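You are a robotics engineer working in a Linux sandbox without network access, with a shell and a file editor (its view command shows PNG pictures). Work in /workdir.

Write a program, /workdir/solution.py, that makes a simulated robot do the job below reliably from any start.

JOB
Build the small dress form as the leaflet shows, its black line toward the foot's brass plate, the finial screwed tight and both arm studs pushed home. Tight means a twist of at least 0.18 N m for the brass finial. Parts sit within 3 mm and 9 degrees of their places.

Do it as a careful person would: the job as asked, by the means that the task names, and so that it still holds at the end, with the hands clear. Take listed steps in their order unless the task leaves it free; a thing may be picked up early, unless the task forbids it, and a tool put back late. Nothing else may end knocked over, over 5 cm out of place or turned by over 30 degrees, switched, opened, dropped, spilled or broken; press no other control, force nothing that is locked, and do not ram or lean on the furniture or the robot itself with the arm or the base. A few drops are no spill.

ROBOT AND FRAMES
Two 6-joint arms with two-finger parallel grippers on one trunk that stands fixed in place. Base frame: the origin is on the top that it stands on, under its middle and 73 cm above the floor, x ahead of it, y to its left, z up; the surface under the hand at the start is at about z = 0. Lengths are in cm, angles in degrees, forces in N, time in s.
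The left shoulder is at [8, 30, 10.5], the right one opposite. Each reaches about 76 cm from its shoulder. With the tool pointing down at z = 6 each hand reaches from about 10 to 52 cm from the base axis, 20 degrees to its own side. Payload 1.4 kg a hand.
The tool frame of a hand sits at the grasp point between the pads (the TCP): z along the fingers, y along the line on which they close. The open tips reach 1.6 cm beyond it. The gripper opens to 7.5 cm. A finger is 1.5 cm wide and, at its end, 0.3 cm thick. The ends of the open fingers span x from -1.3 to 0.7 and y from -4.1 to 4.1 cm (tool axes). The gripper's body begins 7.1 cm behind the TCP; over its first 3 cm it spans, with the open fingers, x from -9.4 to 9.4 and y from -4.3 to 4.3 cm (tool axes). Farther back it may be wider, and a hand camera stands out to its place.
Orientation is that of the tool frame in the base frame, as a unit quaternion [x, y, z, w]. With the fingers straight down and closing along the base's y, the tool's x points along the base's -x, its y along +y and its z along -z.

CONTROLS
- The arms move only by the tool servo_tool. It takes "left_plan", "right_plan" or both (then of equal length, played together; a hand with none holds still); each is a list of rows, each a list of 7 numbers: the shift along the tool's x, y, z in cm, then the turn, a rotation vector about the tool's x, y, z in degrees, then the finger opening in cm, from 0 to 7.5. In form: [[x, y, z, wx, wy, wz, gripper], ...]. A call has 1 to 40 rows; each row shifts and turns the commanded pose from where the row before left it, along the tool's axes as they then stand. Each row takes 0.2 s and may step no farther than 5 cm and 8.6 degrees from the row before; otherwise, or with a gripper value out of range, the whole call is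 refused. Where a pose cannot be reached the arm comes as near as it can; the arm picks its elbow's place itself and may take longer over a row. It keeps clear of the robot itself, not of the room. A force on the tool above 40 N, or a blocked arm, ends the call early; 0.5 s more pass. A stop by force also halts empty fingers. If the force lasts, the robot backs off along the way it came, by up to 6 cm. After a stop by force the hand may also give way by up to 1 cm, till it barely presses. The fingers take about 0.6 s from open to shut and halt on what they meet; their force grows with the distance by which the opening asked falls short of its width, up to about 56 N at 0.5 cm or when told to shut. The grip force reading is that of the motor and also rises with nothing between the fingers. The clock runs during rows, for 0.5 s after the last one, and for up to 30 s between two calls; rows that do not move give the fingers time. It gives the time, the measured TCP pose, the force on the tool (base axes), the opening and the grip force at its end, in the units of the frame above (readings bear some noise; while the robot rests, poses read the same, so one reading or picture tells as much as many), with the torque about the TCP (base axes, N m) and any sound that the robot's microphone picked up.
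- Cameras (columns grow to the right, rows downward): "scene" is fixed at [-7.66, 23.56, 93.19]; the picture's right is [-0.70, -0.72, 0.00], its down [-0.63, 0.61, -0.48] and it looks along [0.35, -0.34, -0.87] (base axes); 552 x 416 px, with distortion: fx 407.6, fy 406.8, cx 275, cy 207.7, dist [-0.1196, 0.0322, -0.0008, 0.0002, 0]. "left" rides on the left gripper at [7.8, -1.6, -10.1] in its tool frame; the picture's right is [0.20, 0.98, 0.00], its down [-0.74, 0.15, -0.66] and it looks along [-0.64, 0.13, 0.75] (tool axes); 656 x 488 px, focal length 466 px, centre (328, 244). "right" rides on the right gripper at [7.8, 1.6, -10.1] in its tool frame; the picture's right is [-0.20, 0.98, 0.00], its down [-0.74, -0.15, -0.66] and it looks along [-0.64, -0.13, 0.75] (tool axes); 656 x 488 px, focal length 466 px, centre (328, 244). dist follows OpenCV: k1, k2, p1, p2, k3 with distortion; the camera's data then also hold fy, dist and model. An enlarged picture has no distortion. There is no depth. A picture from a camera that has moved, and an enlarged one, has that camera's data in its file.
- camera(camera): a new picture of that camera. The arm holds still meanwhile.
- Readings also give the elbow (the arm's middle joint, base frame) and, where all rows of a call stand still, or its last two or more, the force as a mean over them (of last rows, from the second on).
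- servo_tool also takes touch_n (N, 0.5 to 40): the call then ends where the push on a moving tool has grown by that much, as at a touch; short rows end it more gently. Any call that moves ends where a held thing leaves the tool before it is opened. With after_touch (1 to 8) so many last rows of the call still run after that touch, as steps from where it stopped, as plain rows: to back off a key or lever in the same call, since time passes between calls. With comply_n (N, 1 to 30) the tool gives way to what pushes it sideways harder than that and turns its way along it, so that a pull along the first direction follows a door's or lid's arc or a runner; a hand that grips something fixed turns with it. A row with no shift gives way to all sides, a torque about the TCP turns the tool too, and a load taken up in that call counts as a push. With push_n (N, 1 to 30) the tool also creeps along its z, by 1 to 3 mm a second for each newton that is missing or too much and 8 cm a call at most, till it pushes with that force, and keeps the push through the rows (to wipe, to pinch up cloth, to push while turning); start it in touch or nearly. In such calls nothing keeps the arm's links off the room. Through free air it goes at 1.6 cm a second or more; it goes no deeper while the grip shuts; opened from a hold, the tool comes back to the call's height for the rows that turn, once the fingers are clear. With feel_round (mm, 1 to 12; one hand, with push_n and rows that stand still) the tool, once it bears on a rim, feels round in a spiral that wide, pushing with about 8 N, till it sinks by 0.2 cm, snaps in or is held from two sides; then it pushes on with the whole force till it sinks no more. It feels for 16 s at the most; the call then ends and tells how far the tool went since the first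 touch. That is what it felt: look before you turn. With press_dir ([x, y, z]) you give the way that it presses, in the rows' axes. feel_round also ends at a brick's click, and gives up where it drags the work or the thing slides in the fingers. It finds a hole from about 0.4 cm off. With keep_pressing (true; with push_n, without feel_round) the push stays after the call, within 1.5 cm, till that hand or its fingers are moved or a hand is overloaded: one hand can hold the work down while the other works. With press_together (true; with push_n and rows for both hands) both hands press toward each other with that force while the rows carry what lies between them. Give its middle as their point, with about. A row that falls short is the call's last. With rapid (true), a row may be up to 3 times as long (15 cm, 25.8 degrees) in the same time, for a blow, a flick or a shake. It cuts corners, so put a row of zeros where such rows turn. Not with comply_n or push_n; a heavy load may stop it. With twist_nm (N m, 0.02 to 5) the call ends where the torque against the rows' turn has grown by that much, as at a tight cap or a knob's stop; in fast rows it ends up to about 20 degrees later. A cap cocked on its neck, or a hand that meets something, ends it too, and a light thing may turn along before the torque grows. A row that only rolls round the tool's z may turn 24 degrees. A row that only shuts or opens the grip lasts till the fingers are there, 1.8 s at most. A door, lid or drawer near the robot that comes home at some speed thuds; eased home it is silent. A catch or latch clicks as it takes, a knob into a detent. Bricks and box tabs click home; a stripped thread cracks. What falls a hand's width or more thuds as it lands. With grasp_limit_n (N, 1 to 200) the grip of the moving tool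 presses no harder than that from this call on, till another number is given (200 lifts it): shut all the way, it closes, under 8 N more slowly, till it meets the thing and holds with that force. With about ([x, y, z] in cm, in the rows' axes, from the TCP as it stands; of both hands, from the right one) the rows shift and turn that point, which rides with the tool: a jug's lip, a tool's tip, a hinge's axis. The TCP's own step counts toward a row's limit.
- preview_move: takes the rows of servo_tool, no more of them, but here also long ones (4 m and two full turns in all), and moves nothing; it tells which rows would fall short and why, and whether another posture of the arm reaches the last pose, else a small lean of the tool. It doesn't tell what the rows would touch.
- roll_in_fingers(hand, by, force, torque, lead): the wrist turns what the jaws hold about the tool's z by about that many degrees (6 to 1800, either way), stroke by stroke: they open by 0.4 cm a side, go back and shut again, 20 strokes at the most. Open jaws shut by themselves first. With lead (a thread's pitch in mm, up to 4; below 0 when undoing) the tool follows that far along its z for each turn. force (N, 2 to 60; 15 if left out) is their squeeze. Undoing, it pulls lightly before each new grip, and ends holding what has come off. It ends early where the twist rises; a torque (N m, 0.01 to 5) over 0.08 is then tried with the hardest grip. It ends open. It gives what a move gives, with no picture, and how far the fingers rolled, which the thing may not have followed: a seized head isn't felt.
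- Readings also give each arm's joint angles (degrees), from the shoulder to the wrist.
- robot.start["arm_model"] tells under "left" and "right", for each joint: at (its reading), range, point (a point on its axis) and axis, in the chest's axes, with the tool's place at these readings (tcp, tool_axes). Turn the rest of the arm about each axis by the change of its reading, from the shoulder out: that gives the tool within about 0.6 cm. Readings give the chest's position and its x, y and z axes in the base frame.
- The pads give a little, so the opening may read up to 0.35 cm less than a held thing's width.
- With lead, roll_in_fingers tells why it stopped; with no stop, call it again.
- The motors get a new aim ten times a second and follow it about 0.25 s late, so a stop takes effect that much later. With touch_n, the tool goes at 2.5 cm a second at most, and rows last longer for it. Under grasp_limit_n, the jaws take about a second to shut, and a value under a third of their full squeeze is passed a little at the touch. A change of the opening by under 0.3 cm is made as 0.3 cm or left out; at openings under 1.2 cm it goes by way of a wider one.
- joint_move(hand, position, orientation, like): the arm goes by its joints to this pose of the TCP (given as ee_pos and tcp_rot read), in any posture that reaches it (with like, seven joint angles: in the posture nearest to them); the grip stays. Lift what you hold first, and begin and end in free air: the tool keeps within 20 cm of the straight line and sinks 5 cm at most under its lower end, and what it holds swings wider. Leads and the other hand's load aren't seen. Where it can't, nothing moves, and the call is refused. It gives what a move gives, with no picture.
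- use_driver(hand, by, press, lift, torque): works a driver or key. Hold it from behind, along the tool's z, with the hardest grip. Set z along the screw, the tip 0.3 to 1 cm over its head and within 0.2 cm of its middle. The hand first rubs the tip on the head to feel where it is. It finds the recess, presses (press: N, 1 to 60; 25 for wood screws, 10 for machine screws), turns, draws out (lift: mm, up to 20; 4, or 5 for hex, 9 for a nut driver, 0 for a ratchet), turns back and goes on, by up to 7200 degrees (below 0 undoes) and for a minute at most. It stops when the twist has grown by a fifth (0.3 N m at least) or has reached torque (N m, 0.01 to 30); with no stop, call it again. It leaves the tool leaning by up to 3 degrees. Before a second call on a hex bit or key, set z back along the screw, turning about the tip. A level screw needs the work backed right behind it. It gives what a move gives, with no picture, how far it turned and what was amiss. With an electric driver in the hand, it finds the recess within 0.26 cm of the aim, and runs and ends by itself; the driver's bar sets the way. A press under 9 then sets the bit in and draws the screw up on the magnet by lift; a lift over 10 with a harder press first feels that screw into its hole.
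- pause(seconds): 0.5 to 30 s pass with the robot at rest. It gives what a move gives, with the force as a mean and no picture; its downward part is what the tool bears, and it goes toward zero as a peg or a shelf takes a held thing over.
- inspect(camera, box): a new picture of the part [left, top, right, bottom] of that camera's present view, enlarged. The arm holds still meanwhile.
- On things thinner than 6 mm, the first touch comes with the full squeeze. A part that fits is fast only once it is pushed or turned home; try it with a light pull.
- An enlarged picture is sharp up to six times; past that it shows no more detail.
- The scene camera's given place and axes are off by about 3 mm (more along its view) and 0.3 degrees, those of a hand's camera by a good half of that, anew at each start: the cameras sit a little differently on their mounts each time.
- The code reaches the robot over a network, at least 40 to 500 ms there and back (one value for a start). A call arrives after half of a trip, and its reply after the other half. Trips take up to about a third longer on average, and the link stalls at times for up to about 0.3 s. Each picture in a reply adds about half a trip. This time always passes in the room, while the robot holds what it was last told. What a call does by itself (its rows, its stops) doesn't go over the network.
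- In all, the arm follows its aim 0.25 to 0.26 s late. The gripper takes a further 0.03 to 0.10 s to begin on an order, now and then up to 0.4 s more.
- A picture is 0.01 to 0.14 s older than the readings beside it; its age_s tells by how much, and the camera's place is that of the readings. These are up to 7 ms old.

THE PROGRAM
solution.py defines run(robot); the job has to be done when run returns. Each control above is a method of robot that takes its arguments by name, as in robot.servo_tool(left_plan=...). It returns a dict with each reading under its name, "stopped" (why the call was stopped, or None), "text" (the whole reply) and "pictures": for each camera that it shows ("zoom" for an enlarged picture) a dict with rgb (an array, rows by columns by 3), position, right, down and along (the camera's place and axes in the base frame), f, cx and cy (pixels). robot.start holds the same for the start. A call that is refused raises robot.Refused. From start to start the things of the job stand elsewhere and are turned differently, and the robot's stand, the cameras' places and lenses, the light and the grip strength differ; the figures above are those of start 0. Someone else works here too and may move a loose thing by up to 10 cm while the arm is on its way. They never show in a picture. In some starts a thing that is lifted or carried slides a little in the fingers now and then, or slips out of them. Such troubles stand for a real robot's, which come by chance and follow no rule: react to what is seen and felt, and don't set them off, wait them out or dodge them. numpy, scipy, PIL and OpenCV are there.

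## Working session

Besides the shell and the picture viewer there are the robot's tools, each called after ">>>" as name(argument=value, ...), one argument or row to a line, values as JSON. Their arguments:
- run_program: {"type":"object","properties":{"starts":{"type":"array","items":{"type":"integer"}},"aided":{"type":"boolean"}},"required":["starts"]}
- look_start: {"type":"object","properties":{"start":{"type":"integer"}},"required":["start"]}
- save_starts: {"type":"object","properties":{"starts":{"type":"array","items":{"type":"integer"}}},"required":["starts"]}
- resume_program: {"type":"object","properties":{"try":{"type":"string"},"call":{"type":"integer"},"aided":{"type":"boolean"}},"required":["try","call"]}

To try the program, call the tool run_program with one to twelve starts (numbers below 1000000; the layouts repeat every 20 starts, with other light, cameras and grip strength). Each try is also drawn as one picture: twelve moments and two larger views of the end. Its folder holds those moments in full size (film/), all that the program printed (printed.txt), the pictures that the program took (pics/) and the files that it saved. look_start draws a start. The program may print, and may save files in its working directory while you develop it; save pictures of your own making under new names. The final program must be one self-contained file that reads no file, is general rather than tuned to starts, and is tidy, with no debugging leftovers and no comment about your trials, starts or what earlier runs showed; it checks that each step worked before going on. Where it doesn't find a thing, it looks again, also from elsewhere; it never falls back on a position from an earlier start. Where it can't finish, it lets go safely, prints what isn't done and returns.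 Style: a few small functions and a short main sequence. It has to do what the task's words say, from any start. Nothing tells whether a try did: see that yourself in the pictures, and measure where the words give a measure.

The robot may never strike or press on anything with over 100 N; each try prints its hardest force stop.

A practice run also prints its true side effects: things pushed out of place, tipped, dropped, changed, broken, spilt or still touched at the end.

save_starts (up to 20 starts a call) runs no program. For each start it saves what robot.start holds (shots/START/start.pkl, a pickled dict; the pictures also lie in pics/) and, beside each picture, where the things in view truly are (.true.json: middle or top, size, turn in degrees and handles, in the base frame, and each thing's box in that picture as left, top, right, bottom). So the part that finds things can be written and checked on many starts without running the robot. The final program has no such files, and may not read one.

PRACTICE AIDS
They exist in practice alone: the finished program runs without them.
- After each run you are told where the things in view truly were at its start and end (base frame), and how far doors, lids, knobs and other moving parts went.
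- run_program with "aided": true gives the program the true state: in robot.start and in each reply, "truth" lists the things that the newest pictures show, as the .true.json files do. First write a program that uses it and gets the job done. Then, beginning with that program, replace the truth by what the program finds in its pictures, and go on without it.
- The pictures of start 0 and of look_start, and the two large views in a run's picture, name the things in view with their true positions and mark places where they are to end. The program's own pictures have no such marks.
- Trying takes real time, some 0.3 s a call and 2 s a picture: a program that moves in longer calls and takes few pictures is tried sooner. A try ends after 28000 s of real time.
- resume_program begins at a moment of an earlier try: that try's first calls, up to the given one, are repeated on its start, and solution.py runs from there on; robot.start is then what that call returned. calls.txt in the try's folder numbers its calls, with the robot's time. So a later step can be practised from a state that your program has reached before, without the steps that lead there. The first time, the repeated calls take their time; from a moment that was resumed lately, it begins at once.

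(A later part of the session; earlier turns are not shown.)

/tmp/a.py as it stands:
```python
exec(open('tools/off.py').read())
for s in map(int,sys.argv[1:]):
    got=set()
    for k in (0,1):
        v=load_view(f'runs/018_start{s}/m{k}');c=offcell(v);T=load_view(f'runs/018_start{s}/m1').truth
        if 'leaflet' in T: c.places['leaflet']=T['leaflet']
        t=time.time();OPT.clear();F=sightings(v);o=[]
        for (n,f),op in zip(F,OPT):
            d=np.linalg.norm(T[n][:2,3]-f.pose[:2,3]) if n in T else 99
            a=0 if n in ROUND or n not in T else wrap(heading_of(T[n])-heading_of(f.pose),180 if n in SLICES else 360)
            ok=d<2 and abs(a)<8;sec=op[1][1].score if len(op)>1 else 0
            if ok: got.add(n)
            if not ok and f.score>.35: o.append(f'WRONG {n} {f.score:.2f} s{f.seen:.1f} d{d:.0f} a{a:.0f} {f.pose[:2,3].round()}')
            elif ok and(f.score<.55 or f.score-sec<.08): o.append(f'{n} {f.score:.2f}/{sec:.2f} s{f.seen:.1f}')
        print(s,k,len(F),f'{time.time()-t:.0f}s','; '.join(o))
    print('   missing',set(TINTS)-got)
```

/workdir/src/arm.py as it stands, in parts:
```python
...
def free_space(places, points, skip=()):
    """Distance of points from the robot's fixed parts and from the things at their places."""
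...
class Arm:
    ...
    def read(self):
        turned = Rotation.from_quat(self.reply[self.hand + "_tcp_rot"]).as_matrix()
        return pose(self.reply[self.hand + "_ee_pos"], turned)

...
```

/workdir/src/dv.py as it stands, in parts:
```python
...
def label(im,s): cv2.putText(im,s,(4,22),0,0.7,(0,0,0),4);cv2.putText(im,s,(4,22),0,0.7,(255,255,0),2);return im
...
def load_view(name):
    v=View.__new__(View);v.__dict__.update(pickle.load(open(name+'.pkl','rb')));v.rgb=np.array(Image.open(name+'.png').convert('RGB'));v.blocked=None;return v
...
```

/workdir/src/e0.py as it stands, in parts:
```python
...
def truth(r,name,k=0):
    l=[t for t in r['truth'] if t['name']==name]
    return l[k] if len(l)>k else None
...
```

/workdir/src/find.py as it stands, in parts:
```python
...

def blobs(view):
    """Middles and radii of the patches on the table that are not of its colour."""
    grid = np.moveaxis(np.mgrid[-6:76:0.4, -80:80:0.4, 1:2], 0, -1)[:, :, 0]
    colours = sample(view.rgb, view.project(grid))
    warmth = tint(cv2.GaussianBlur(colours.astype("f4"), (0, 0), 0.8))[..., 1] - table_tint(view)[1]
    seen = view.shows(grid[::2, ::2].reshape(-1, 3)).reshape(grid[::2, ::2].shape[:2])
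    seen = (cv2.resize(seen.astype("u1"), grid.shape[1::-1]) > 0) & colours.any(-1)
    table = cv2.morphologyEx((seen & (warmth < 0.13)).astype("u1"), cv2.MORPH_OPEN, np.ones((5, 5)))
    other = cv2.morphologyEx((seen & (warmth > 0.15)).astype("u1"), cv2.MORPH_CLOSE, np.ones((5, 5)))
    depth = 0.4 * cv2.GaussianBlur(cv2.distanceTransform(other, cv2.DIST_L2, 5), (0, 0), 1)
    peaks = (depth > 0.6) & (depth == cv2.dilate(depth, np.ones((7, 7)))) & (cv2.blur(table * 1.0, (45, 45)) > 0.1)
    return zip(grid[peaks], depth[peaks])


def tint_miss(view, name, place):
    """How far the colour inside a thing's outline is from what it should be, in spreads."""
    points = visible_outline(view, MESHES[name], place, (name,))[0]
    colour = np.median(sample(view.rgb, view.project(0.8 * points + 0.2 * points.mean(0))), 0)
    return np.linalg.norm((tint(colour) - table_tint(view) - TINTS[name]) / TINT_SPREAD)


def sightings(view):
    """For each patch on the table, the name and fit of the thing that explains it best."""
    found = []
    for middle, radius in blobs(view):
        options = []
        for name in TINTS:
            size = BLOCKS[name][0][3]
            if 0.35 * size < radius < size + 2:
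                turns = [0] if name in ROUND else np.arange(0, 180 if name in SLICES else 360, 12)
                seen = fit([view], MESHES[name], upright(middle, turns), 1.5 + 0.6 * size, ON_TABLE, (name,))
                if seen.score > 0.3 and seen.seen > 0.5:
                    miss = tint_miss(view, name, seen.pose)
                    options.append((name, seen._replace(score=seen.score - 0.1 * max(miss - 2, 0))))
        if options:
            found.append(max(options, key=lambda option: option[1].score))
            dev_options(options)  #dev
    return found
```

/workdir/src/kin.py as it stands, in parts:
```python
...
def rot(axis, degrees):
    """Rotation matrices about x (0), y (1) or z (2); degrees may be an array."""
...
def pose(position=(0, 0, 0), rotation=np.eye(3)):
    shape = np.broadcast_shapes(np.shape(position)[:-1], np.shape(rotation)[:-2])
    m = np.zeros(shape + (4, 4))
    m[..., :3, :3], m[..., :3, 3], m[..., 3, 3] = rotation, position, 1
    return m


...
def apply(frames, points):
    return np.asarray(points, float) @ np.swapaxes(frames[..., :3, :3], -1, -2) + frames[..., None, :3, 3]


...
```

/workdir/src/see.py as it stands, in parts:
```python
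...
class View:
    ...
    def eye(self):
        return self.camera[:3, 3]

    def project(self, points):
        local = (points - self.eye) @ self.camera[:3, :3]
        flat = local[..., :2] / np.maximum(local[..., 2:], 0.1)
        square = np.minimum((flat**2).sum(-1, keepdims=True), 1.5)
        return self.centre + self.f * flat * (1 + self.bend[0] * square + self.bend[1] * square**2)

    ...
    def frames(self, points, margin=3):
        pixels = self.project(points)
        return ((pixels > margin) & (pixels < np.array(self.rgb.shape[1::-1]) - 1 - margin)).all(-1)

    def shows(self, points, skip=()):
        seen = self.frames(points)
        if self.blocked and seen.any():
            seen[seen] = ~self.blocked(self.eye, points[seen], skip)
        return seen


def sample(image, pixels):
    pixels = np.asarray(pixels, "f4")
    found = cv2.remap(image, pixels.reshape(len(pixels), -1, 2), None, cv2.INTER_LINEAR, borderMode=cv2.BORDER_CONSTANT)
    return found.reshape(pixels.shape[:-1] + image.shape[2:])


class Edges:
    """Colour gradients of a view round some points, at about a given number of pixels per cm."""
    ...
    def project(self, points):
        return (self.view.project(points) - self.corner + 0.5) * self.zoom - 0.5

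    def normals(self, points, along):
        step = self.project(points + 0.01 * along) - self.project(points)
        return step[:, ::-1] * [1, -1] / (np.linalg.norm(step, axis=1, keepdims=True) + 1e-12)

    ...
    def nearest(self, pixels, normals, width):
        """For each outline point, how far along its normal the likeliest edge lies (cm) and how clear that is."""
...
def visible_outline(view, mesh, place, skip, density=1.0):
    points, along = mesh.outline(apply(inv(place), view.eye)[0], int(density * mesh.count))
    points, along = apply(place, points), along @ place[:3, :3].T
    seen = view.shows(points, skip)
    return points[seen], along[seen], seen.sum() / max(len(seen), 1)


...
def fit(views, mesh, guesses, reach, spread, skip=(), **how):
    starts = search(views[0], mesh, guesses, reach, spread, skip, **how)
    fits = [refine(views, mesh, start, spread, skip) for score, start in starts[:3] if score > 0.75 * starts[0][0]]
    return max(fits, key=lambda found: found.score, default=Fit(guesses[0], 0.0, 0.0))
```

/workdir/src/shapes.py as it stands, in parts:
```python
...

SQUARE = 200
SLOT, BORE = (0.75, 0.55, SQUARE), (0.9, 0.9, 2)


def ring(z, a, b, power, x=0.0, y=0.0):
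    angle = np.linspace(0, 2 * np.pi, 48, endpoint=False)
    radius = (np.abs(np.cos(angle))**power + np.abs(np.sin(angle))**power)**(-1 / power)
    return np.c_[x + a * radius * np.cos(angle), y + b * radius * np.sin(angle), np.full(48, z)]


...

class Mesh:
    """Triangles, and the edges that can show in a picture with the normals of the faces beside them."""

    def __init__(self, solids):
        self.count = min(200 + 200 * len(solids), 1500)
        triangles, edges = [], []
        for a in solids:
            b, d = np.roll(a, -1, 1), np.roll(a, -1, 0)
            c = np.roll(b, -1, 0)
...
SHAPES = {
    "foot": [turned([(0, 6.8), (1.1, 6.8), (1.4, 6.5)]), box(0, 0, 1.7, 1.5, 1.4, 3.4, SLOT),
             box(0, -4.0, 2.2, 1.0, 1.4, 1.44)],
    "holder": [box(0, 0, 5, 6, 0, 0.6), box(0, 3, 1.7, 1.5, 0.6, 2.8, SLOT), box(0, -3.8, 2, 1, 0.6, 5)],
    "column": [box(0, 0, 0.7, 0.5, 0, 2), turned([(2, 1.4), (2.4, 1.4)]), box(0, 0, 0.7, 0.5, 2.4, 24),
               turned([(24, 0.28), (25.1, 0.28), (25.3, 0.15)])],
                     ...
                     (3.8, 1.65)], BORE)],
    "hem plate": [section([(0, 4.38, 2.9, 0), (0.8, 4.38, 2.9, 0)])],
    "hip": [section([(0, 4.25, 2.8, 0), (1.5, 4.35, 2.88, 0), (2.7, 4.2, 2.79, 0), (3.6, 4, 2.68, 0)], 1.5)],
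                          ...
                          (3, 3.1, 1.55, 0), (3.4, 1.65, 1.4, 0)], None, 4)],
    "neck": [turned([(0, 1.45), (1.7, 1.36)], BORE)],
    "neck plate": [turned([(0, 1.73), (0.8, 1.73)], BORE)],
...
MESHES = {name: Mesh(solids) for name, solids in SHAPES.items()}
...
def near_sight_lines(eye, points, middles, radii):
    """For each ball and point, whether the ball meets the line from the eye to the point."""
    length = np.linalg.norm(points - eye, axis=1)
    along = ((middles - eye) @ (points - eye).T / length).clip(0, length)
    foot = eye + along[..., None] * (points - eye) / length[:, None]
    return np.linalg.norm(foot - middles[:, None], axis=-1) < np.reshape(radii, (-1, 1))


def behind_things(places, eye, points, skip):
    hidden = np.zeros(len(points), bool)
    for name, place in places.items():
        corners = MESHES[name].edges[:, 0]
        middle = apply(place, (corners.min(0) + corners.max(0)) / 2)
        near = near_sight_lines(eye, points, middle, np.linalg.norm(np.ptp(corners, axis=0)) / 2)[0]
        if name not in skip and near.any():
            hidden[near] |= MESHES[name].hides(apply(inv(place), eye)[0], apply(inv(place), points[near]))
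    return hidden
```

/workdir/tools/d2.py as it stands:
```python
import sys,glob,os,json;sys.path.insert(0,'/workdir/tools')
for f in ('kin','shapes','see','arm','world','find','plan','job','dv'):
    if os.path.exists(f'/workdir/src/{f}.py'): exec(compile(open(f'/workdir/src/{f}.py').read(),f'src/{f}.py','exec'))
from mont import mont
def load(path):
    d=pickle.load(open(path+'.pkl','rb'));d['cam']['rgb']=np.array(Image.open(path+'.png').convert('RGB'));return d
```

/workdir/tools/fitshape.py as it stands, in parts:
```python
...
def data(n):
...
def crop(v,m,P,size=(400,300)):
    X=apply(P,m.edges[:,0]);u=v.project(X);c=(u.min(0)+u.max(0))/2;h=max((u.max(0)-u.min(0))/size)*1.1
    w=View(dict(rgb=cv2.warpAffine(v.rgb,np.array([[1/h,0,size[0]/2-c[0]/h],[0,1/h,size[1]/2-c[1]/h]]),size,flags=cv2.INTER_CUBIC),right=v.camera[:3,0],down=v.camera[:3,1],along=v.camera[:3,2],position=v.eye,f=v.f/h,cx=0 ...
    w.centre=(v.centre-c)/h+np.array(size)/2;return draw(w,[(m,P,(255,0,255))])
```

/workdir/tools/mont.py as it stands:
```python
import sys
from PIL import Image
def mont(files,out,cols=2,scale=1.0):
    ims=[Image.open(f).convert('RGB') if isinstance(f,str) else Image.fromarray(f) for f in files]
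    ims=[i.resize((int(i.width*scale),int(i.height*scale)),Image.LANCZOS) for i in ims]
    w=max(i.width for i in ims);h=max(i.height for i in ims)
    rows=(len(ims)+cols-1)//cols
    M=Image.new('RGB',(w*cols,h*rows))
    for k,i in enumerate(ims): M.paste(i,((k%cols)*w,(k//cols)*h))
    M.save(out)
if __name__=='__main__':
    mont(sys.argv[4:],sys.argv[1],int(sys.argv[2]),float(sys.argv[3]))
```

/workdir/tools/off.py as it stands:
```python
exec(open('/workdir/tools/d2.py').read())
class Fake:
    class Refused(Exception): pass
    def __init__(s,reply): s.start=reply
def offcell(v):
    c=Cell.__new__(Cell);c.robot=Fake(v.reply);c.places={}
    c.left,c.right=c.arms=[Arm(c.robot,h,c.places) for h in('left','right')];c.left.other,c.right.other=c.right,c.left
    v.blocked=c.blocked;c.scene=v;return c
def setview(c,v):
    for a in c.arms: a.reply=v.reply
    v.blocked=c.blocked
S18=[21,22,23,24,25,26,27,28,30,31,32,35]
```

View /workdir/v/m.png

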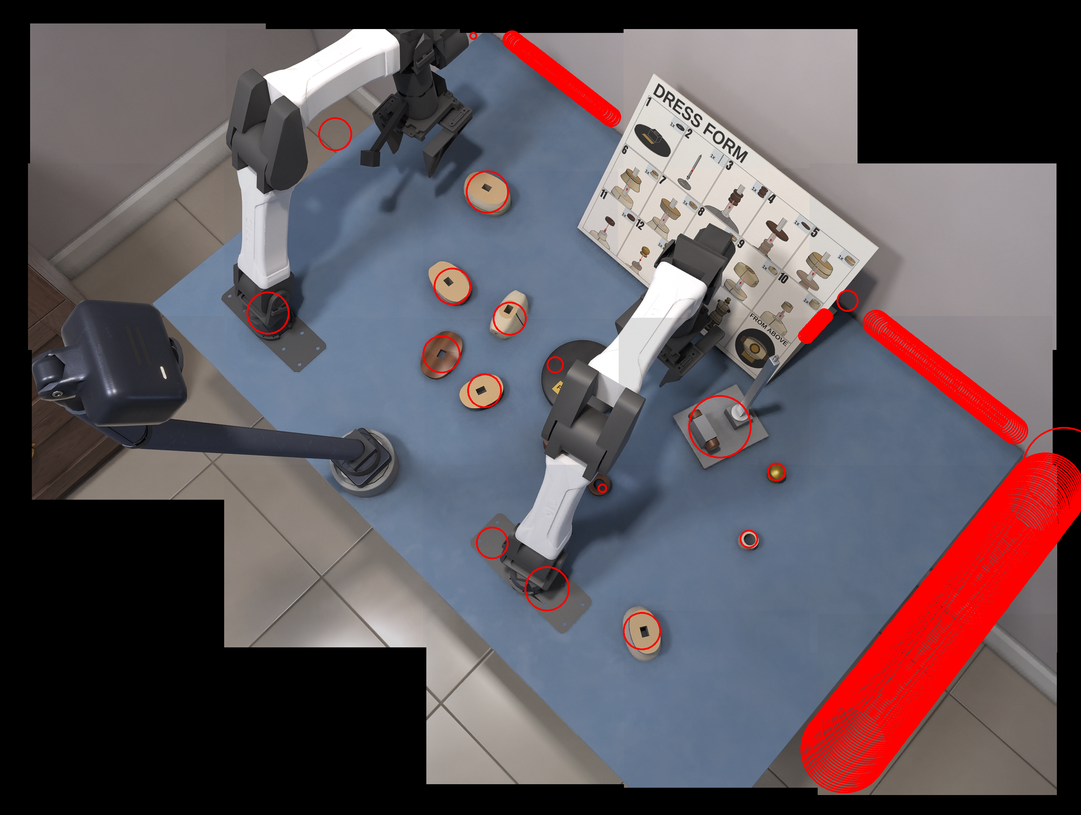

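```bash
cd /workdir && python3 - <<'E'
import re
s=open('src/find.py').read()
a=s.index('    other = cv2.morphologyEx');b=s.index('def tint_miss')
s=s[:a]+'''    if not table.any():
        return []
    top = cv2.fillConvexPoly(0 * table, cv2.convexHull(cv2.findNonZero(table)), 1)
    other = cv2.morphologyEx(top & seen & (warmth > 0.15), cv2.MORPH_CLOSE, np.ones((5, 5)))
    depth = 0.4 * cv2.GaussianBlur(cv2.distanceTransform(other, cv2.DIST_L2, 5), (0, 0), 1)
    peaks = (depth > 0.6) & (depth == cv2.dilate(depth, np.ones((7, 7)))) & (free_space(known, grid) > 1)
    found = []
    for radius, *middle in sorted(np.c_[depth[peaks], grid[peaks]].tolist(), reverse=True):
        if all(np.linalg.norm(middle - before) > size + radius for before, size in found):
            found.append((np.array(middle), radius))
    return found


'''+s[b:]
s=s.replace('def blobs(view):','def blobs(view, known):').replace('def sightings(view):','def sightings(view, known):').replace('in blobs(view):','in blobs(view, known):')
open('src/find.py','w').write(s)
s=open('src/shapes.py').read()
a=s.index('    length = np.linalg.norm(points - eye, axis=1)\n    along');b=s.index('def behind_things')
s=s[:a]+'''    length = np.linalg.norm(points - eye, axis=1)
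    along = (middles - eye) @ (points - eye).T / length
    spare = np.square(radii) - ((middles - eye)**2).sum(1)
    return (along - along.clip(0, length))**2 - along**2 < spare[:, None]


'''+s[b:]
open('src/shapes.py','w').write(s)
E
sed -i "s/F=sightings(v)/F=sightings(v,c.places)/" /tmp/a.py
export OMP_NUM_THREADS=1 OPENBLAS_NUM_THREADS=1; timeout 400 python3 -u /tmp/a.py 21 22 23 24 25 26 > /tmp/o1 2>&1 & timeout 400 python3 -u /tmp/a.py 27 28 30 31 32 35 > /tmp/o2 2>&1; wait; cat /tmp/o1 /tmp/o2
```

```text
21 0 11 10s foot 0.39/0.00 s1.0; holder 0.54/0.00 s1.0; rib 0.52/0.34 s1.0; stem 0.52/0.42 s1.0; finial 0.42/0.00 s1.0
21 1 12 12s foot 0.38/0.00 s1.0; holder 0.54/0.00 s1.0; shoulder 0.42/0.38 s1.0; rib 0.53/0.34 s1.0; stem 0.58/0.56 s1.0; finial 0.42/0.00 s1.0
   missing {'bust'}
22 0 11 11s holder 0.53/0.00 s1.0; hip 0.54/0.00 s1.0; bust 0.48/0.38 s1.0; rib 0.45/0.33 s1.0; shoulder 0.48/0.32 s1.0
22 1 10 11s foot 0.46/0.00 s1.0; holder 0.53/0.00 s1.0; hip 0.54/0.32 s1.0; bust 0.48/0.38 s1.0; rib 0.45/0.33 s1.0; shoulder 0.47/0.33 s1.0
   missing set()
23 0 11 11s foot 0.40/0.00 s1.0; holder 0.31/0.00 s1.0; WRONG bust 0.38 s0.5 d30 a-75 [43. 49.]
23 1 12 12s foot 0.41/0.00 s1.0; holder 0.48/0.00 s1.0; shoulder 0.51/0.35 s1.0; hip 0.52/0.32 s1.0; waist 0.51/0.37 s1.0; finial 0.54/0.00 s1.0
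   missing {'bust'}
24 0 10 14s holder 0.39/0.00 s1.0; hip 0.53/0.39 s1.0; waist 0.50/0.00 s1.0; bust 0.47/0.32 s1.0; stem 0.55/0.48 s1.0; finial 0.47/0.00 s1.0
24 1 4 8s hip 0.53/0.39 s1.0; hem plate 0.51/0.33 s1.0; stem 0.55/0.48 s1.0
   missing {'foot', 'neck plate'}
25 0 11 15s foot 0.40/0.00 s1.0; holder 0.53/0.00 s1.0; hip 0.45/0.32 s1.0; waist 0.47/0.00 s1.0; bust 0.31/0.00 s0.8; stem 0.61/0.56 s1.0; neck plate 0.50/0.00 s1.0; finial 0.44/-0.33 s1.0
25 1 13 13s foot 0.41/0.00 s1.0; holder 0.53/0.00 s1.0; hip 0.47/0.00 s1.0; waist 0.49/0.00 s1.0; stem 0.62/0.55 s1.0; finial 0.45/0.00 s1.0
   missing set()
26 0 8 12s foot 0.38/0.00 s1.0; bust 0.39/0.32 s1.0; shoulder 0.54/0.32 s1.0; stem 0.62/0.58 s1.0
26 1 11 14s foot 0.38/0.00 s1.0; hip 0.48/0.00 s1.0; bust 0.38/0.31 s1.0; shoulder 0.51/0.31 s1.0; stem 0.64/0.60 s1.0
   missing {'finial', 'holder'}
27 0 9 13s foot 0.34/0.00 s1.0; bust 0.47/0.29 s1.0; hip 0.47/0.36 s1.0; holder 0.52/0.00 s0.5; shoulder 0.56/0.55 s1.0; WRONG neck plate 0.55 s1.0 d44 a0 [35. 32.]; WRONG hip 0.44 s0.5 d48 a-62 [ 18. -30.]
27 1 8 13s holder 0.42/0.00 s1.0; bust 0.46/0.31 s1.0; shoulder 0.57/0.54 s1.0; rib 0.35/0.00 s1.0
   missing {'stem', 'waist', 'hem plate'}
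28 0 13 9s foot 0.39/0.00 s1.0; holder 0.47/0.00 s1.0; WRONG hip 0.41 s0.8 d24 a-2 [14. 18.]
28 1 15 12s foot 0.39/0.00 s1.0; holder 0.47/0.00 s1.0; WRONG bust 0.36 s1.0 d1 a11 [14. 18.]; hem plate 0.53/0.32 s1.0; WRONG neck plate 0.60 s1.0 d16 a0 [ 58. -45.]
   missing {'stem', 'finial', 'bust'}
30 0 10 11s foot 0.37/0.00 s1.0; holder 0.48/0.00 s0.7; bust 0.36/0.31 s1.0; shoulder 0.44/0.00 s1.0; rib 0.54/0.35 s1.0; hip 0.49/0.33 s0.6
30 1 7 9s foot 0.36/0.00 s1.0; hip 0.52/0.00 s1.0; shoulder 0.45/0.00 s1.0; rib 0.52/0.35 s1.0; stem 0.65/0.60 s0.8
   missing {'finial', 'waist'}
31 0 12 12s foot 0.36/0.00 s0.9; holder 0.38/0.00 s1.0; hip 0.49/0.32 s1.0; waist 0.54/0.36 s1.0; finial 0.49/0.00 s1.0
31 1 12 13s foot 0.36/0.00 s1.0; holder 0.39/0.00 s1.0; hip 0.50/0.30 s1.0; waist 0.54/0.36 s1.0; finial 0.50/0.00 s1.0
   missing {'bust'}
32 0 12 13s holder 0.31/0.00 s1.0; hip 0.43/0.33 s1.0; WRONG shoulder 0.36 s1.0 d13 a24 [10. 45.]; shoulder 0.48/0.35 s1.0; waist 0.55/0.34 s1.0; stem 0.56/0.51 s1.0; finial 0.43/0.00 s1.0
32 1 12 16s foot 0.36/0.00 s1.0; holder 0.36/0.00 s1.0; WRONG shoulder 0.37 s1.0 d13 a24 [10. 45.]; shoulder 0.48/0.34 s1.0; stem 0.56/0.50 s1.0; finial 0.44/0.00 s1.0
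   missing {'bust'}
35 0 12 10s foot 0.37/0.00 s1.0; holder 0.54/0.00 s1.0; waist 0.51/0.00 s1.0; stem 0.62/0.58 s1.0; finial 0.53/0.00 s1.0
35 1 11 11s foot 0.37/0.00 s1.0; holder 0.54/0.00 s1.0; hip 0.54/0.00 s1.0; waist 0.53/0.00 s1.0; stem 0.62/0.58 s1.0; finial 0.53/0.00 s1.0
   missing set()
```

```bash
cd /workdir && cat >> tools/off.py <<'E'
def closeup(v,n,P,size=330,half=None,text=None,mesh=None):
    pts,al,_=visible_outline(v,mesh or MESHES[n],P,(n,));u=v.project(pts);m=(u.min(0)+u.max(0))/2;h=half or np.ptp(u,axis=0).max()*.6;z=size/2/h
    im=cv2.warpAffine(v.rgb,np.c_[z*np.eye(2),size/2-z*m],(size,size),flags=cv2.INTER_CUBIC)
    e=Edges(v,pts,1,45);cl=e.nearest(e.project(pts),e.normals(pts,al),max(.04,.7/e.scale))[1]
    for p,c_ in zip((u-m)*z+size/2,cl): cv2.circle(im,tuple((p*16).round().astype(int)),12,(0,255,0) if c_>.35 else (255,0,0),-1,cv2.LINE_AA,4)
    return label(im,text or n)
E
cat > /tmp/b.py <<'E'
exec(open('tools/off.py').read())
ims=[]
for s,k,ns in((21,1,'foot bust shoulder stem finial'),(28,1,'foot bust stem holder hip'),(32,1,'bust holder hip waist shoulder'),(26,1,'bust holder foot hip stem')):
    v=load_view(f'runs/018_start{s}/m{k}');c=offcell(v)
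    for n in ns.split():
        f=fit([v],MESHES[n],[v.truth[n]],2.5,ON_TABLE);ims.append(closeup(v,n,f.pose,380,text=f'{s} {n} {f.score:.2f}'))
mont(ims,'v/m.png',5)
E
python3 /tmp/b.py
```

```text
(no output)
```

View /workdir/v/m.png

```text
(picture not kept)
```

```bash
cd /workdir && cat tools/fitshape.py; ls runs/013_start0 | head -70 | tr '\n' ' '; ls runs/004_start3 | tr '\n' ' '
```

```text
exec(open('/workdir/tools/d2.py').read())
def outline_idx(m,eye,count):
    start,end=m.edges[:,0],m.edges[:,1]
    facing=(m.edges[:,2:]@(eye-start)[...,None])[...,0]>0
    idx=np.nonzero(np.where(m.sharp,facing.any(1),facing[:,0]!=facing[:,1]))[0]
    s,al=start[idx],(end-start)[idx];L=np.linalg.norm(np.cross(al,s-eye),axis=1)/((s+al/2-eye)**2).sum(1);T=np.r_[0,np.cumsum(L)]
    at=np.interp((np.arange(count)+.5)/count*T[-1],T,np.arange(len(T)));i,f=idx[at.astype(int)],(at%1)[:,None]
    ok=~m.hides(eye,start[i]*(1-f)+end[i]*f);return i[ok],f[ok]
def pts(m,i,f): return m.edges[i,0]*(1-f)+m.edges[i,1]*f
def data(n):
    D=[];poses=pickle.load(open('/tmp/poses.pkl','rb'));m=Mesh(SHAPES[n])
    for k,P in poses.items():
        if os.path.basename(k).rsplit('_',1)[0].replace('_',' ')==n:
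            d=load(k);D.append([View(d['cam']),P,d['P'],np.array([1,1,1,4,4,4.]),k])
    for f in glob.glob('runs/004_start*/*.pkl'):
        d=pickle.load(open(f,'rb'))
        if 't' in d and tname(d['t'])==n and 'coltop' not in f:
            v=View(load(f[:-4])['cam']);P=tpose(d['t']);sp=np.array([.6,.6,.3,.3,.3,.6]);F=fit(v,m,[P],2,sp)
            if F.score>.3: D.append([v,F.pose,P,sp,f[:-4]])
    return D
def optimise(n,make,p,sig=.15,D=None,widths=(.15,.12,.1,.08,.06,.05,.04,.04,.03,.03,.03)):
    D=D or data(n);p=np.array(p,float);p0=p.copy();K=len(p)
    for w in widths:
        m=Mesh(make(p));ms=[Mesh(make(p+.002*e)) for e in np.eye(K)];N=K+6*len(D);A=np.zeros((N,N));b=np.zeros(N);sc=[]
        A[:K,:K]=np.eye(K)/np.square(sig);b[:K]=(p0-p)/np.square(sig)
        for j,(v,P,P0,sp,k) in enumerate(D):
            i,f=outline_idx(m,apply(inv(P),v.eye)[0],700);X=apply(P,pts(m,i,f));ok=v.shows(X);i,f,X=i[ok],f[ok],X[ok]
            E=Edges(v,X,1,15 if w>.09 else 45);nr=E.normals(X,(m.edges[i,1]-m.edges[i,0])@P[:3,:3].T);u=E.project(X)
            off,cl=E.nearest(u,nr,max(w,.7/E.scale));sc.append(cl.mean())
            J=[apply(P,pts(q,i,f)) for q in ms]+[apply(nudge(P,P[:3,3],.002*e),pts(m,i,f)) for e in np.eye(6)]
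            J=((E.project(np.array(J))-u)*nr).sum(-1).T/.002/E.scale;W=J.T*cl**2*150/len(cl)/w**2;ix=np.r_[:K,K+6*j:K+6*j+6]
            A[np.ix_(ix,ix)]+=W@J;b[ix]+=W@off;ix=ix[K:];A[ix,ix]+=1/sp**2;b[ix]+=np.r_[P0[:3,3]-P[:3,3],rotvec(P0@inv(P))]/sp**2
        x=np.linalg.solve(A,b);p+=x[:K]
        for j,d in enumerate(D): d[1]=nudge(d[1],d[1][:3,3],x[K+6*j:K+6*j+6])
    print(n,p.round(2).tolist(),'\n   sc',np.round(sc,2));return p,D
def crop(v,m,P,size=(400,300)):
    X=apply(P,m.edges[:,0]);u=v.project(X);c=(u.min(0)+u.max(0))/2;h=max((u.max(0)-u.min(0))/size)*1.1
    w=View(dict(rgb=cv2.warpAffine(v.rgb,np.array([[1/h,0,size[0]/2-c[0]/h],[0,1/h,size[1]/2-c[1]/h]]),size,flags=cv2.INTER_CUBIC),right=v.camera[:3,0],down=v.camera[:3,1],along=v.camera[:3,2],position=v.eye,f=v.f/h,cx=0,cy=0),blocked=v.blocked)
    w.centre=(v.centre-c)/h+np.array(size)/2;return draw(w,[(m,P,(255,0,255))])
bust_end.pkl bust_end.png bust_obl.pkl bust_obl.png calls.txt film film.png finial_obl.pkl finial_obl.png finial_side.pkl finial_side.png foot_end.pkl foot_end.png foot_obl.pkl foot_obl.png hem_plate_obl.pkl hem_plate_obl.png hem_plate_side.pkl hem_plate_side.png hip_end.pkl hip_end.png hip_obl.pkl hip_obl.png hip_side.pkl hip_side.png holder_obl.pkl holder_obl.png holder_side.pkl holder_side.png neck_obl.pkl neck_obl.png neck_plate_obl.pkl neck_plate_obl.png neck_plate_side.pkl neck_plate_side.png neck_side.pkl neck_side.png pics printed.txt rib_end.pkl rib_end.png rib_obl.pkl rib_obl.png rib_side.pkl rib_side.png shoulder_end.pkl shoulder_end.png shoulder_obl.pkl shoulder_obl.png solution.py stem_obl.pkl stem_obl.png stem_side.pkl stem_side.png waist_end.pkl waist_end.png waist_obl.pkl waist_obl.png waist_side.pkl waist_side.png all.pkl all.png black_foot.pkl black_foot.png brass_finial.pkl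 brass_finial.png calls.txt coltop.pkl coltop.png film film.png hem_plate.pkl hem_plate.png hip_section.pkl hip_section.png neck_plate.pkl neck_plate.png neck_section.pkl neck_section.png pics printed.txt rib_section.pkl rib_section.png shoulder_section.pkl shoulder_section.png solution.py turned_stem.pkl turned_stem.png waist_section.pkl waist_section.png 
```

```bash
cd /workdir && python3 - <<'E'
s=open('src/shapes.py').read()
a=s.index('def ring(');b=s.index('class Mesh')
s=s[:a]+'''def ring(z, a, b, power, back=None):
    angle = np.linspace(0, 2 * np.pi, 48, endpoint=False)
    x, y = np.cos(angle), np.sin(angle)
    radius = (np.abs(x)**power + np.abs(y)**power)**(-1 / power)
    return np.c_[a * radius * x, np.where(y > 0, back or b, b) * radius * y, np.full(48, z)]


def solid(rings, hole=None):
    """Rings of points from bottom to top, closed at the ends or by a hole down their middle."""
    ends = [ring(r[0, 2], *hole) if hole else ring(0, 0.001, 0.001, 2) + r.mean(0) for r in (rings[-1], rings[0])]
    return np.array([*rings, *ends])


def box(x, y, a, b, low, high, *hole):
    return solid([ring(z, a, b, SQUARE) for z in (low, high)], *hole)[:, 6::12] + [x, y, 0]


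def turned(profile, *hole):
    return solid([ring(z, radius, radius, 2) for z, radius in profile], *hole)


def section(profile, ends=9.0, power=2.3):
    """A slice of the body from rows of height, half length and depth to the front and to the back."""
    return solid([ring(z, a, front, power, back).clip([-ends, -9, -9], [ends, 9, 9])
                  for z, a, front, back in profile], SLOT)


'''+s[b:]
a=s.index('    "hem plate": [section');b=s.index('    "neck": [')
s=s[:a]+'''    "hem plate": [section([(0, 4.38, 2.9, 2.9), (0.8, 4.38, 2.9, 2.9)])],
    "hip": [section([(0, 4.25, 2.8, 2.8), (1.5, 4.35, 2.88, 2.88), (2.7, 4.2, 2.79, 2.79), (3.6, 4, 2.68, 2.68)])],
    "waist": [section([(0, 4, 2.68, 2.68), (1.6, 3.31, 2.28, 2.28), (2.3, 3.08, 2.1, 2.1), (3.2, 3.12, 2.15, 2.15)])],
    "rib": [section([(0, 3.12, 2.15, 2.15), (2, 3.6, 2.5, 2.5)])],
    "bust": [section([(0, 3.6, 2.6, 2.4), (1.3, 3.9, 3.0, 2.6), (2.6, 4.15, 2.65, 2.45)], 4)],
    "shoulder": [section([(0, 4.15, 2.65, 2.45), (1.6, 4.37, 2.15, 2.15), (2.5, 4.3, 1.75, 1.75), (3, 3.1, 1.55, 1.55), (3.4, 1.65, 1.4, 1.4)], 4)],
'''+s[b:]
open('src/shapes.py','w').write(s)
s=open('src/see.py').read()
s=s.replace('''        seen = self.frames(points)
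        if self.blocked and seen.any():''','''        seen = self.frames(points)
        if seen.any():
            seen[seen] = sample(self.rgb, self.project(points[seen])).any(1)
        if self.blocked and seen.any():''')
open('src/see.py','w').write(s)
s=open('tools/fitshape.py').read()
s=s.replace('F=fit(v,m','F=fit([v],m').replace('''    return D
def optimise''','''    for s in (21,22,24,25,26,28,30,31,32,35):
        v=load_view(f'runs/018_start{s}/m0');offcell(v)
        if n in v.truth:
            P=v.truth[n];sp=np.array([.6,.6,.3,.3,.3,.6]);F=fit([v],m,[P],2,sp)
            if F.score>.3 and F.seen>.9: D.append([v,F.pose,P,sp,s])
    return D
def optimise''').replace('tools/d2.py','tools/off.py')
open('tools/fitshape.py','w').write(s)
E
ls /tmp/poses.pkl; cat > /tmp/b.py <<'E'
exec(open('tools/fitshape.py').read())
def sec(n,zs,ends):
    S=SHAPES[n][0][:-2];z=S[:,0,2];p=[[np.interp(t,z,S[:,:,0].max(1))+(.3 if ends<9 and np.interp(t,z,S[:,:,0].max(1))>3.99 else 0),np.interp(t,z,-S[:,:,1].min(1)),np.interp(t,z,S[:,:,1].max(1))] for t in zs]
    p,D=optimise(n,lambda p:[section(np.c_[zs,p[:-1].reshape(-1,3)],ends,p[-1])],np.r_[np.ravel(p),2.3])
    print(np.c_[zs,p[:-1].reshape(-1,3)].round(2).tolist())
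if sys.argv[1]=='0':
    sec('hem plate',[0,.8],9);sec('hip',[0,1.5,2.7,3.6],9);sec('waist',[0,1.6,2.4,3.2],9);sec('rib',[0,1,2],9)
else:
    sec('bust',[0,.8,1.3,1.8,2.6],4);sec('shoulder',[0,1.6,2.5,3,3.4],4)
    optimise('foot',lambda p:[turned([(0,p[0]),(p[1],p[0]),(1.4,p[2])]),box(0,0,p[3],p[4],1.4,p[5],SLOT),box(0,p[6],p[7],p[8],1.4,1.44)],[6.8,1.1,6,1.7,1.5,3.4,-4,2.2,1])
E
export OMP_NUM_THREADS=1; timeout 500 python3 -u /tmp/b.py 0 > /tmp/o1 2>&1 & timeout 500 python3 -u /tmp/b.py 1 >/tmp/o2 2>&1; wait; cat /tmp/o1 /tmp/o2
```

```text
/tmp/poses.pkl
hem plate [4.31, 2.83, 2.86, 4.36, 2.88, 2.86, 2.33] 
   sc [0.71 0.77 0.63 0.68 0.75 0.78 0.74 0.73 0.8  0.76 0.59 0.81 0.74 0.67 0.7  0.7  0.76]
[[0.0, 4.31, 2.83, 2.86], [0.8, 4.36, 2.88, 2.86]]
hip [4.26, 2.6, 3.01, 4.36, 2.7, 3.1, 4.23, 2.66, 2.94, 4.01, 2.61, 2.71, 2.34] 
   sc [0.81 0.81 0.73 0.81 0.8  0.79 0.82 0.79 0.81 0.79 0.78 0.78 0.81 0.82 0.77 0.79 0.75 0.75 0.78]
[[0.0, 4.26, 2.6, 3.01], [1.5, 4.36, 2.7, 3.1], [2.7, 4.23, 2.66, 2.94], [3.6, 4.01, 2.61, 2.71]]
waist [4.0, 2.6, 2.7, 3.33, 2.29, 2.15, 3.0, 1.99, 1.95, 3.13, 2.18, 2.05, 2.33] 
   sc [0.8  0.86 0.84 0.78 0.81 0.82 0.4  0.82 0.86 0.84 0.83 0.79 0.8  0.79 0.81 0.64 0.79 0.77 0.75]
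[[0.0, 4.0, 2.6, 2.7], [1.6, 3.33, 2.29, 2.15], [2.4, 3.0, 1.99, 1.95], [3.2, 3.13, 2.18, 2.05]]
rib [3.12, 2.17, 2.04, 3.33, 2.37, 2.15, 3.61, 2.7, 2.33, 2.33] 
   sc [0.8  0.82 0.78 0.86 0.84 0.84 0.85 0.82 0.87 0.87 0.83 0.84 0.89 0.85 0.78 0.75 0.82 0.82 0.81 0.85 0.77 0.8  0.8 ]
[[0.0, 3.12, 2.17, 2.04], [1.0, 3.33, 2.37, 2.15], [2.0, 3.61, 2.7, 2.33]]
bust [3.58, 2.66, 2.32, 3.75, 2.95, 2.43, 3.86, 3.29, 2.5, 3.97, 3.1, 2.39, 4.19, 2.7, 2.41, 2.35] 
   sc [0.81 0.78 0.76 0.76 0.83 0.78 0.79 0.82 0.8  0.82 0.81 0.74 0.72 0.75 0.73 0.69 0.77 0.67 0.73]
[[0.0, 3.58, 2.66, 2.32], [0.8, 3.75, 2.95, 2.43], [1.3, 3.86, 3.29, 2.5], [1.8, 3.97, 3.1, 2.39], [2.6, 4.19, 2.7, 2.41]]
shoulder [4.2, 2.7, 2.4, 4.64, 2.03, 2.22, 4.43, 1.66, 1.85, 3.34, 1.5, 1.6, 1.68, 1.4, 1.4, 2.33] 
   sc [0.77 0.68 0.7  0.74 0.69 0.76 0.7  0.67 0.74 0.7  0.74 0.75 0.71 0.74 0.69 0.68 0.67 0.77 0.77]
[[0.0, 4.2, 2.7, 2.4], [1.6, 4.64, 2.03, 2.22], [2.5, 4.43, 1.66, 1.85], [3.0, 3.34, 1.5, 1.6], [3.4, 1.68, 1.4, 1.4]]
foot [6.73, 1.08, 5.86, 1.69, 1.49, 3.3, -4.0, 2.22, 1.01] 
   sc [0.63 0.65 0.63 0.58 0.64 0.63 0.65 0.59 0.63 0.67 0.72 0.73 0.68 0.64 0.67 0.71]
```

```bash
cd /workdir && python3 - <<'E'
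s=open('src/shapes.py').read()
a=s.index('def section(');b=s.index('class Mesh')
s=s[:a]+'''def section(low, high, ends=9.0):
    """The slice of the body between two heights, cut flat at its ends."""
    return solid([ring(z - low, a, front, OVAL, back).clip([-ends, -9, -9], [ends, 9, 9])
                  for z, a, front, back in BODY if low <= z <= high], SLOT)


'''+s[b:]
s=s.replace('''SQUARE = 200
SLOT, BORE = (0.75, 0.55, SQUARE), (0.9, 0.9, 2)
''','''SQUARE, OVAL = 200, 2.33
SLOT, BORE = (0.75, 0.55, SQUARE), (0.9, 0.9, 2)
# The body of the form: height, half length, depth to the front (the black line, at -y) and to the back.
BODY = [(0, 4.26, 2.6, 3.0), (1.5, 4.36, 2.7, 3.1), (2.7, 4.23, 2.66, 2.94), (3.6, 4.0, 2.6, 2.7),
        (5.2, 3.33, 2.29, 2.15), (6.0, 3.0, 2.0, 1.95), (6.8, 3.12, 2.18, 2.05), (7.8, 3.33, 2.37, 2.15),
        (8.8, 3.6, 2.68, 2.33), (9.6, 3.75, 2.95, 2.42), (10.1, 3.86, 3.28, 2.45), (10.6, 3.97, 3.1, 2.42),
        (11.4, 4.2, 2.7, 2.4), (13.0, 4.64, 2.03, 2.22), (13.9, 4.43, 1.66, 1.85), (14.4, 3.34, 1.5, 1.6),
        (14.8, 1.68, 1.4, 1.4)]
''')
a=s.index('    "hem plate": [section');b=s.index('    "neck": [')
s=s[:a]+'''    "hem plate": [solid([ring(z, 4.34, 2.86, OVAL) for z in (0, 0.8)], SLOT)],
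    "hip": [section(0, 3.6)],
    "waist": [section(3.6, 6.8)],
    "rib": [section(6.8, 8.8)],
    "bust": [section(8.8, 11.4, 4)],
    "shoulder": [section(11.4, 14.8, 4)],
'''+s[b:]
s=s.replace('turned([(0, 6.8), (1.1, 6.8), (1.4, 6.5)]), box(0, 0, 1.7, 1.5, 1.4, 3.4, SLOT)','turned([(0, 6.75), (1.1, 6.75), (1.4, 5.9)]), box(0, 0, 1.7, 1.5, 1.4, 3.35, SLOT)')
open('src/shapes.py','w').write(s)
E
python3 tools/mont.py v/m.png 3 0.8 runs/006_start5/c1.png runs/006_start5/c2.png runs/004_start3/coltop.png runs/013_start0/shoulder_end.png runs/013_start0/holder_side.png runs/014_start5/g2.png
```

```text
(no output)
```

View /workdir/v/m.png

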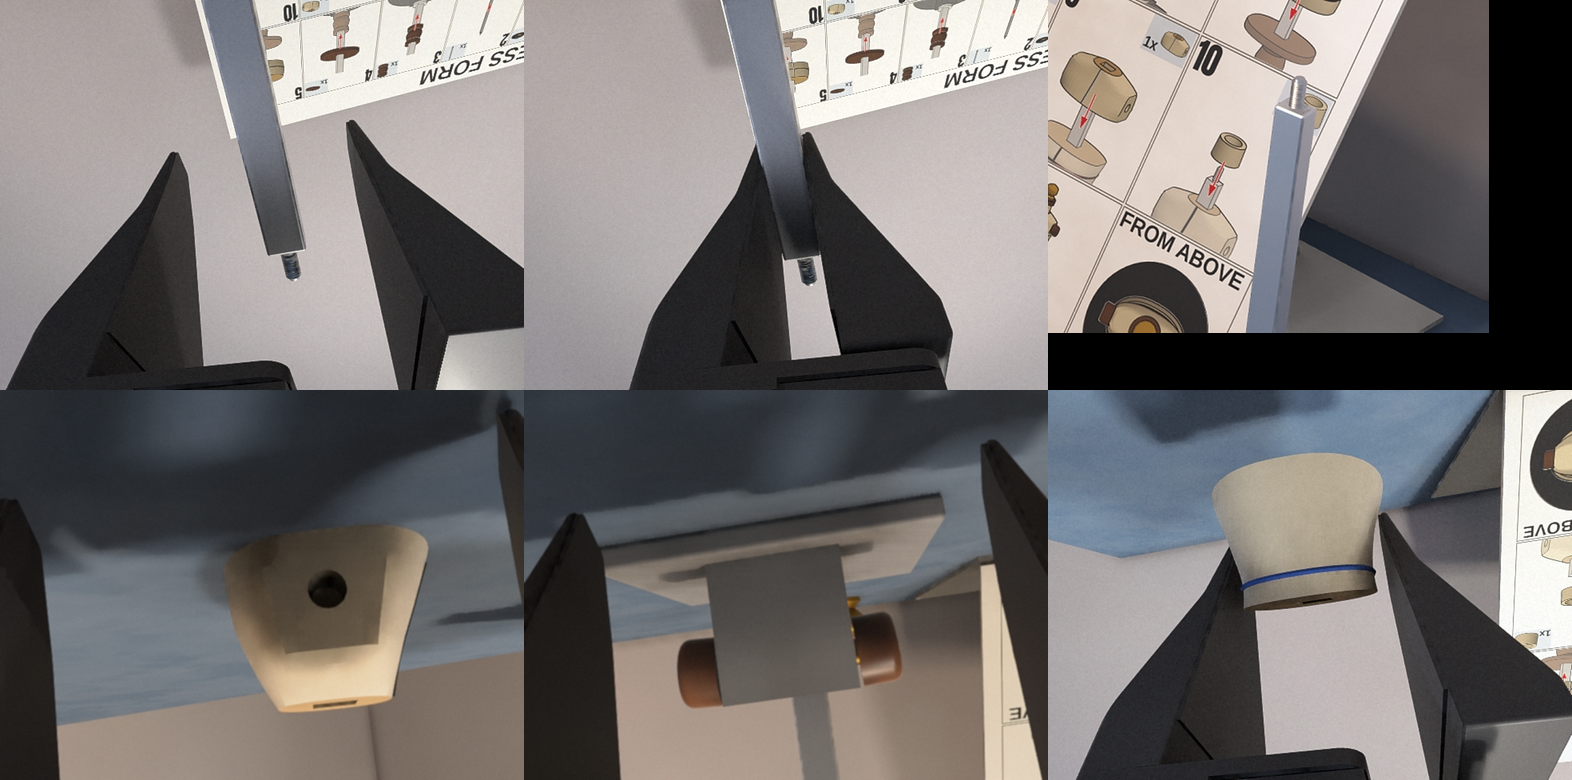

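```bash
cd /workdir && cat > /tmp/b.py <<'E'
exec(open('tools/fitshape.py').read())
def sh(p): return [section(11.4,14.8,p[2])]+[apply(pose(rot(2,a)@[p[2],0,p[0]],rot(2,a)@rot(1,90)),turned([(0,p[1]),(.01,p[1])])) for a in(0,180)]
p,D=optimise('shoulder',sh,[1.3,.42,4]);ims=[crop(d[0],Mesh(sh(p)),d[1],(500,400)) for d in D[:4]]
def hol(p):
    stud=turned([(0,p[0]),(p[1],p[0]),(p[2],p[3])])
    col=[turned([(p[4],1.4),(p[5],1.4)]),box(0,0,p[6],p[7],p[5],p[8]),turned([(p[8],p[9]),(p[10]-.2,p[9]),(p[10],.15)])]
    return [box(0,0,5,6,0,p[11]),box(0,3,1.7,1.5,p[11],p[4]),box(0,p[12],2,1,p[11],5)]+[c+[0,3,0] for c in col]+[apply(pose([0,p[12],0])@pose(rot(2,a)@[2.05,0,p[13]],rot(2,a)@rot(1,93)),stud) for a in(0,180)]
p0=[1.05,1,1.25,.7,2.85,3.25,.7,.5,24.9,.28,26.2,.6,-3.8,4];SHAPES['holder']=hol(p0)
D=data('holder')
for d in D: d[0].blocked=None if isinstance(d[4],str) else d[0].blocked
p,D=optimise('holder',hol,p0,D=D);ims+=[crop(d[0],Mesh(hol(p)),d[1],(500,400)) for d in D[:4]]
mont(ims,'v/m.png',4)
E
timeout 500 python3 /tmp/b.py
```

```text
shoulder [1.28, 0.4, 4.01] 
   sc [0.77 0.69 0.7  0.76 0.69 0.74 0.72 0.68 0.74 0.7  0.73 0.75 0.73 0.72 0.69 0.67 0.67 0.78 0.78]
holder [1.02, 1.06, 1.21, 0.81, 2.72, 3.21, 0.67, 0.47, 24.85, 0.31, 26.25, 0.64, -3.8, 3.96] 
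   sc [0.55 0.53 0.65 0.49 0.61 0.41 0.63 0.66 0.61 0.58 0.59 0.58 0.54 0.57 0.61]
```

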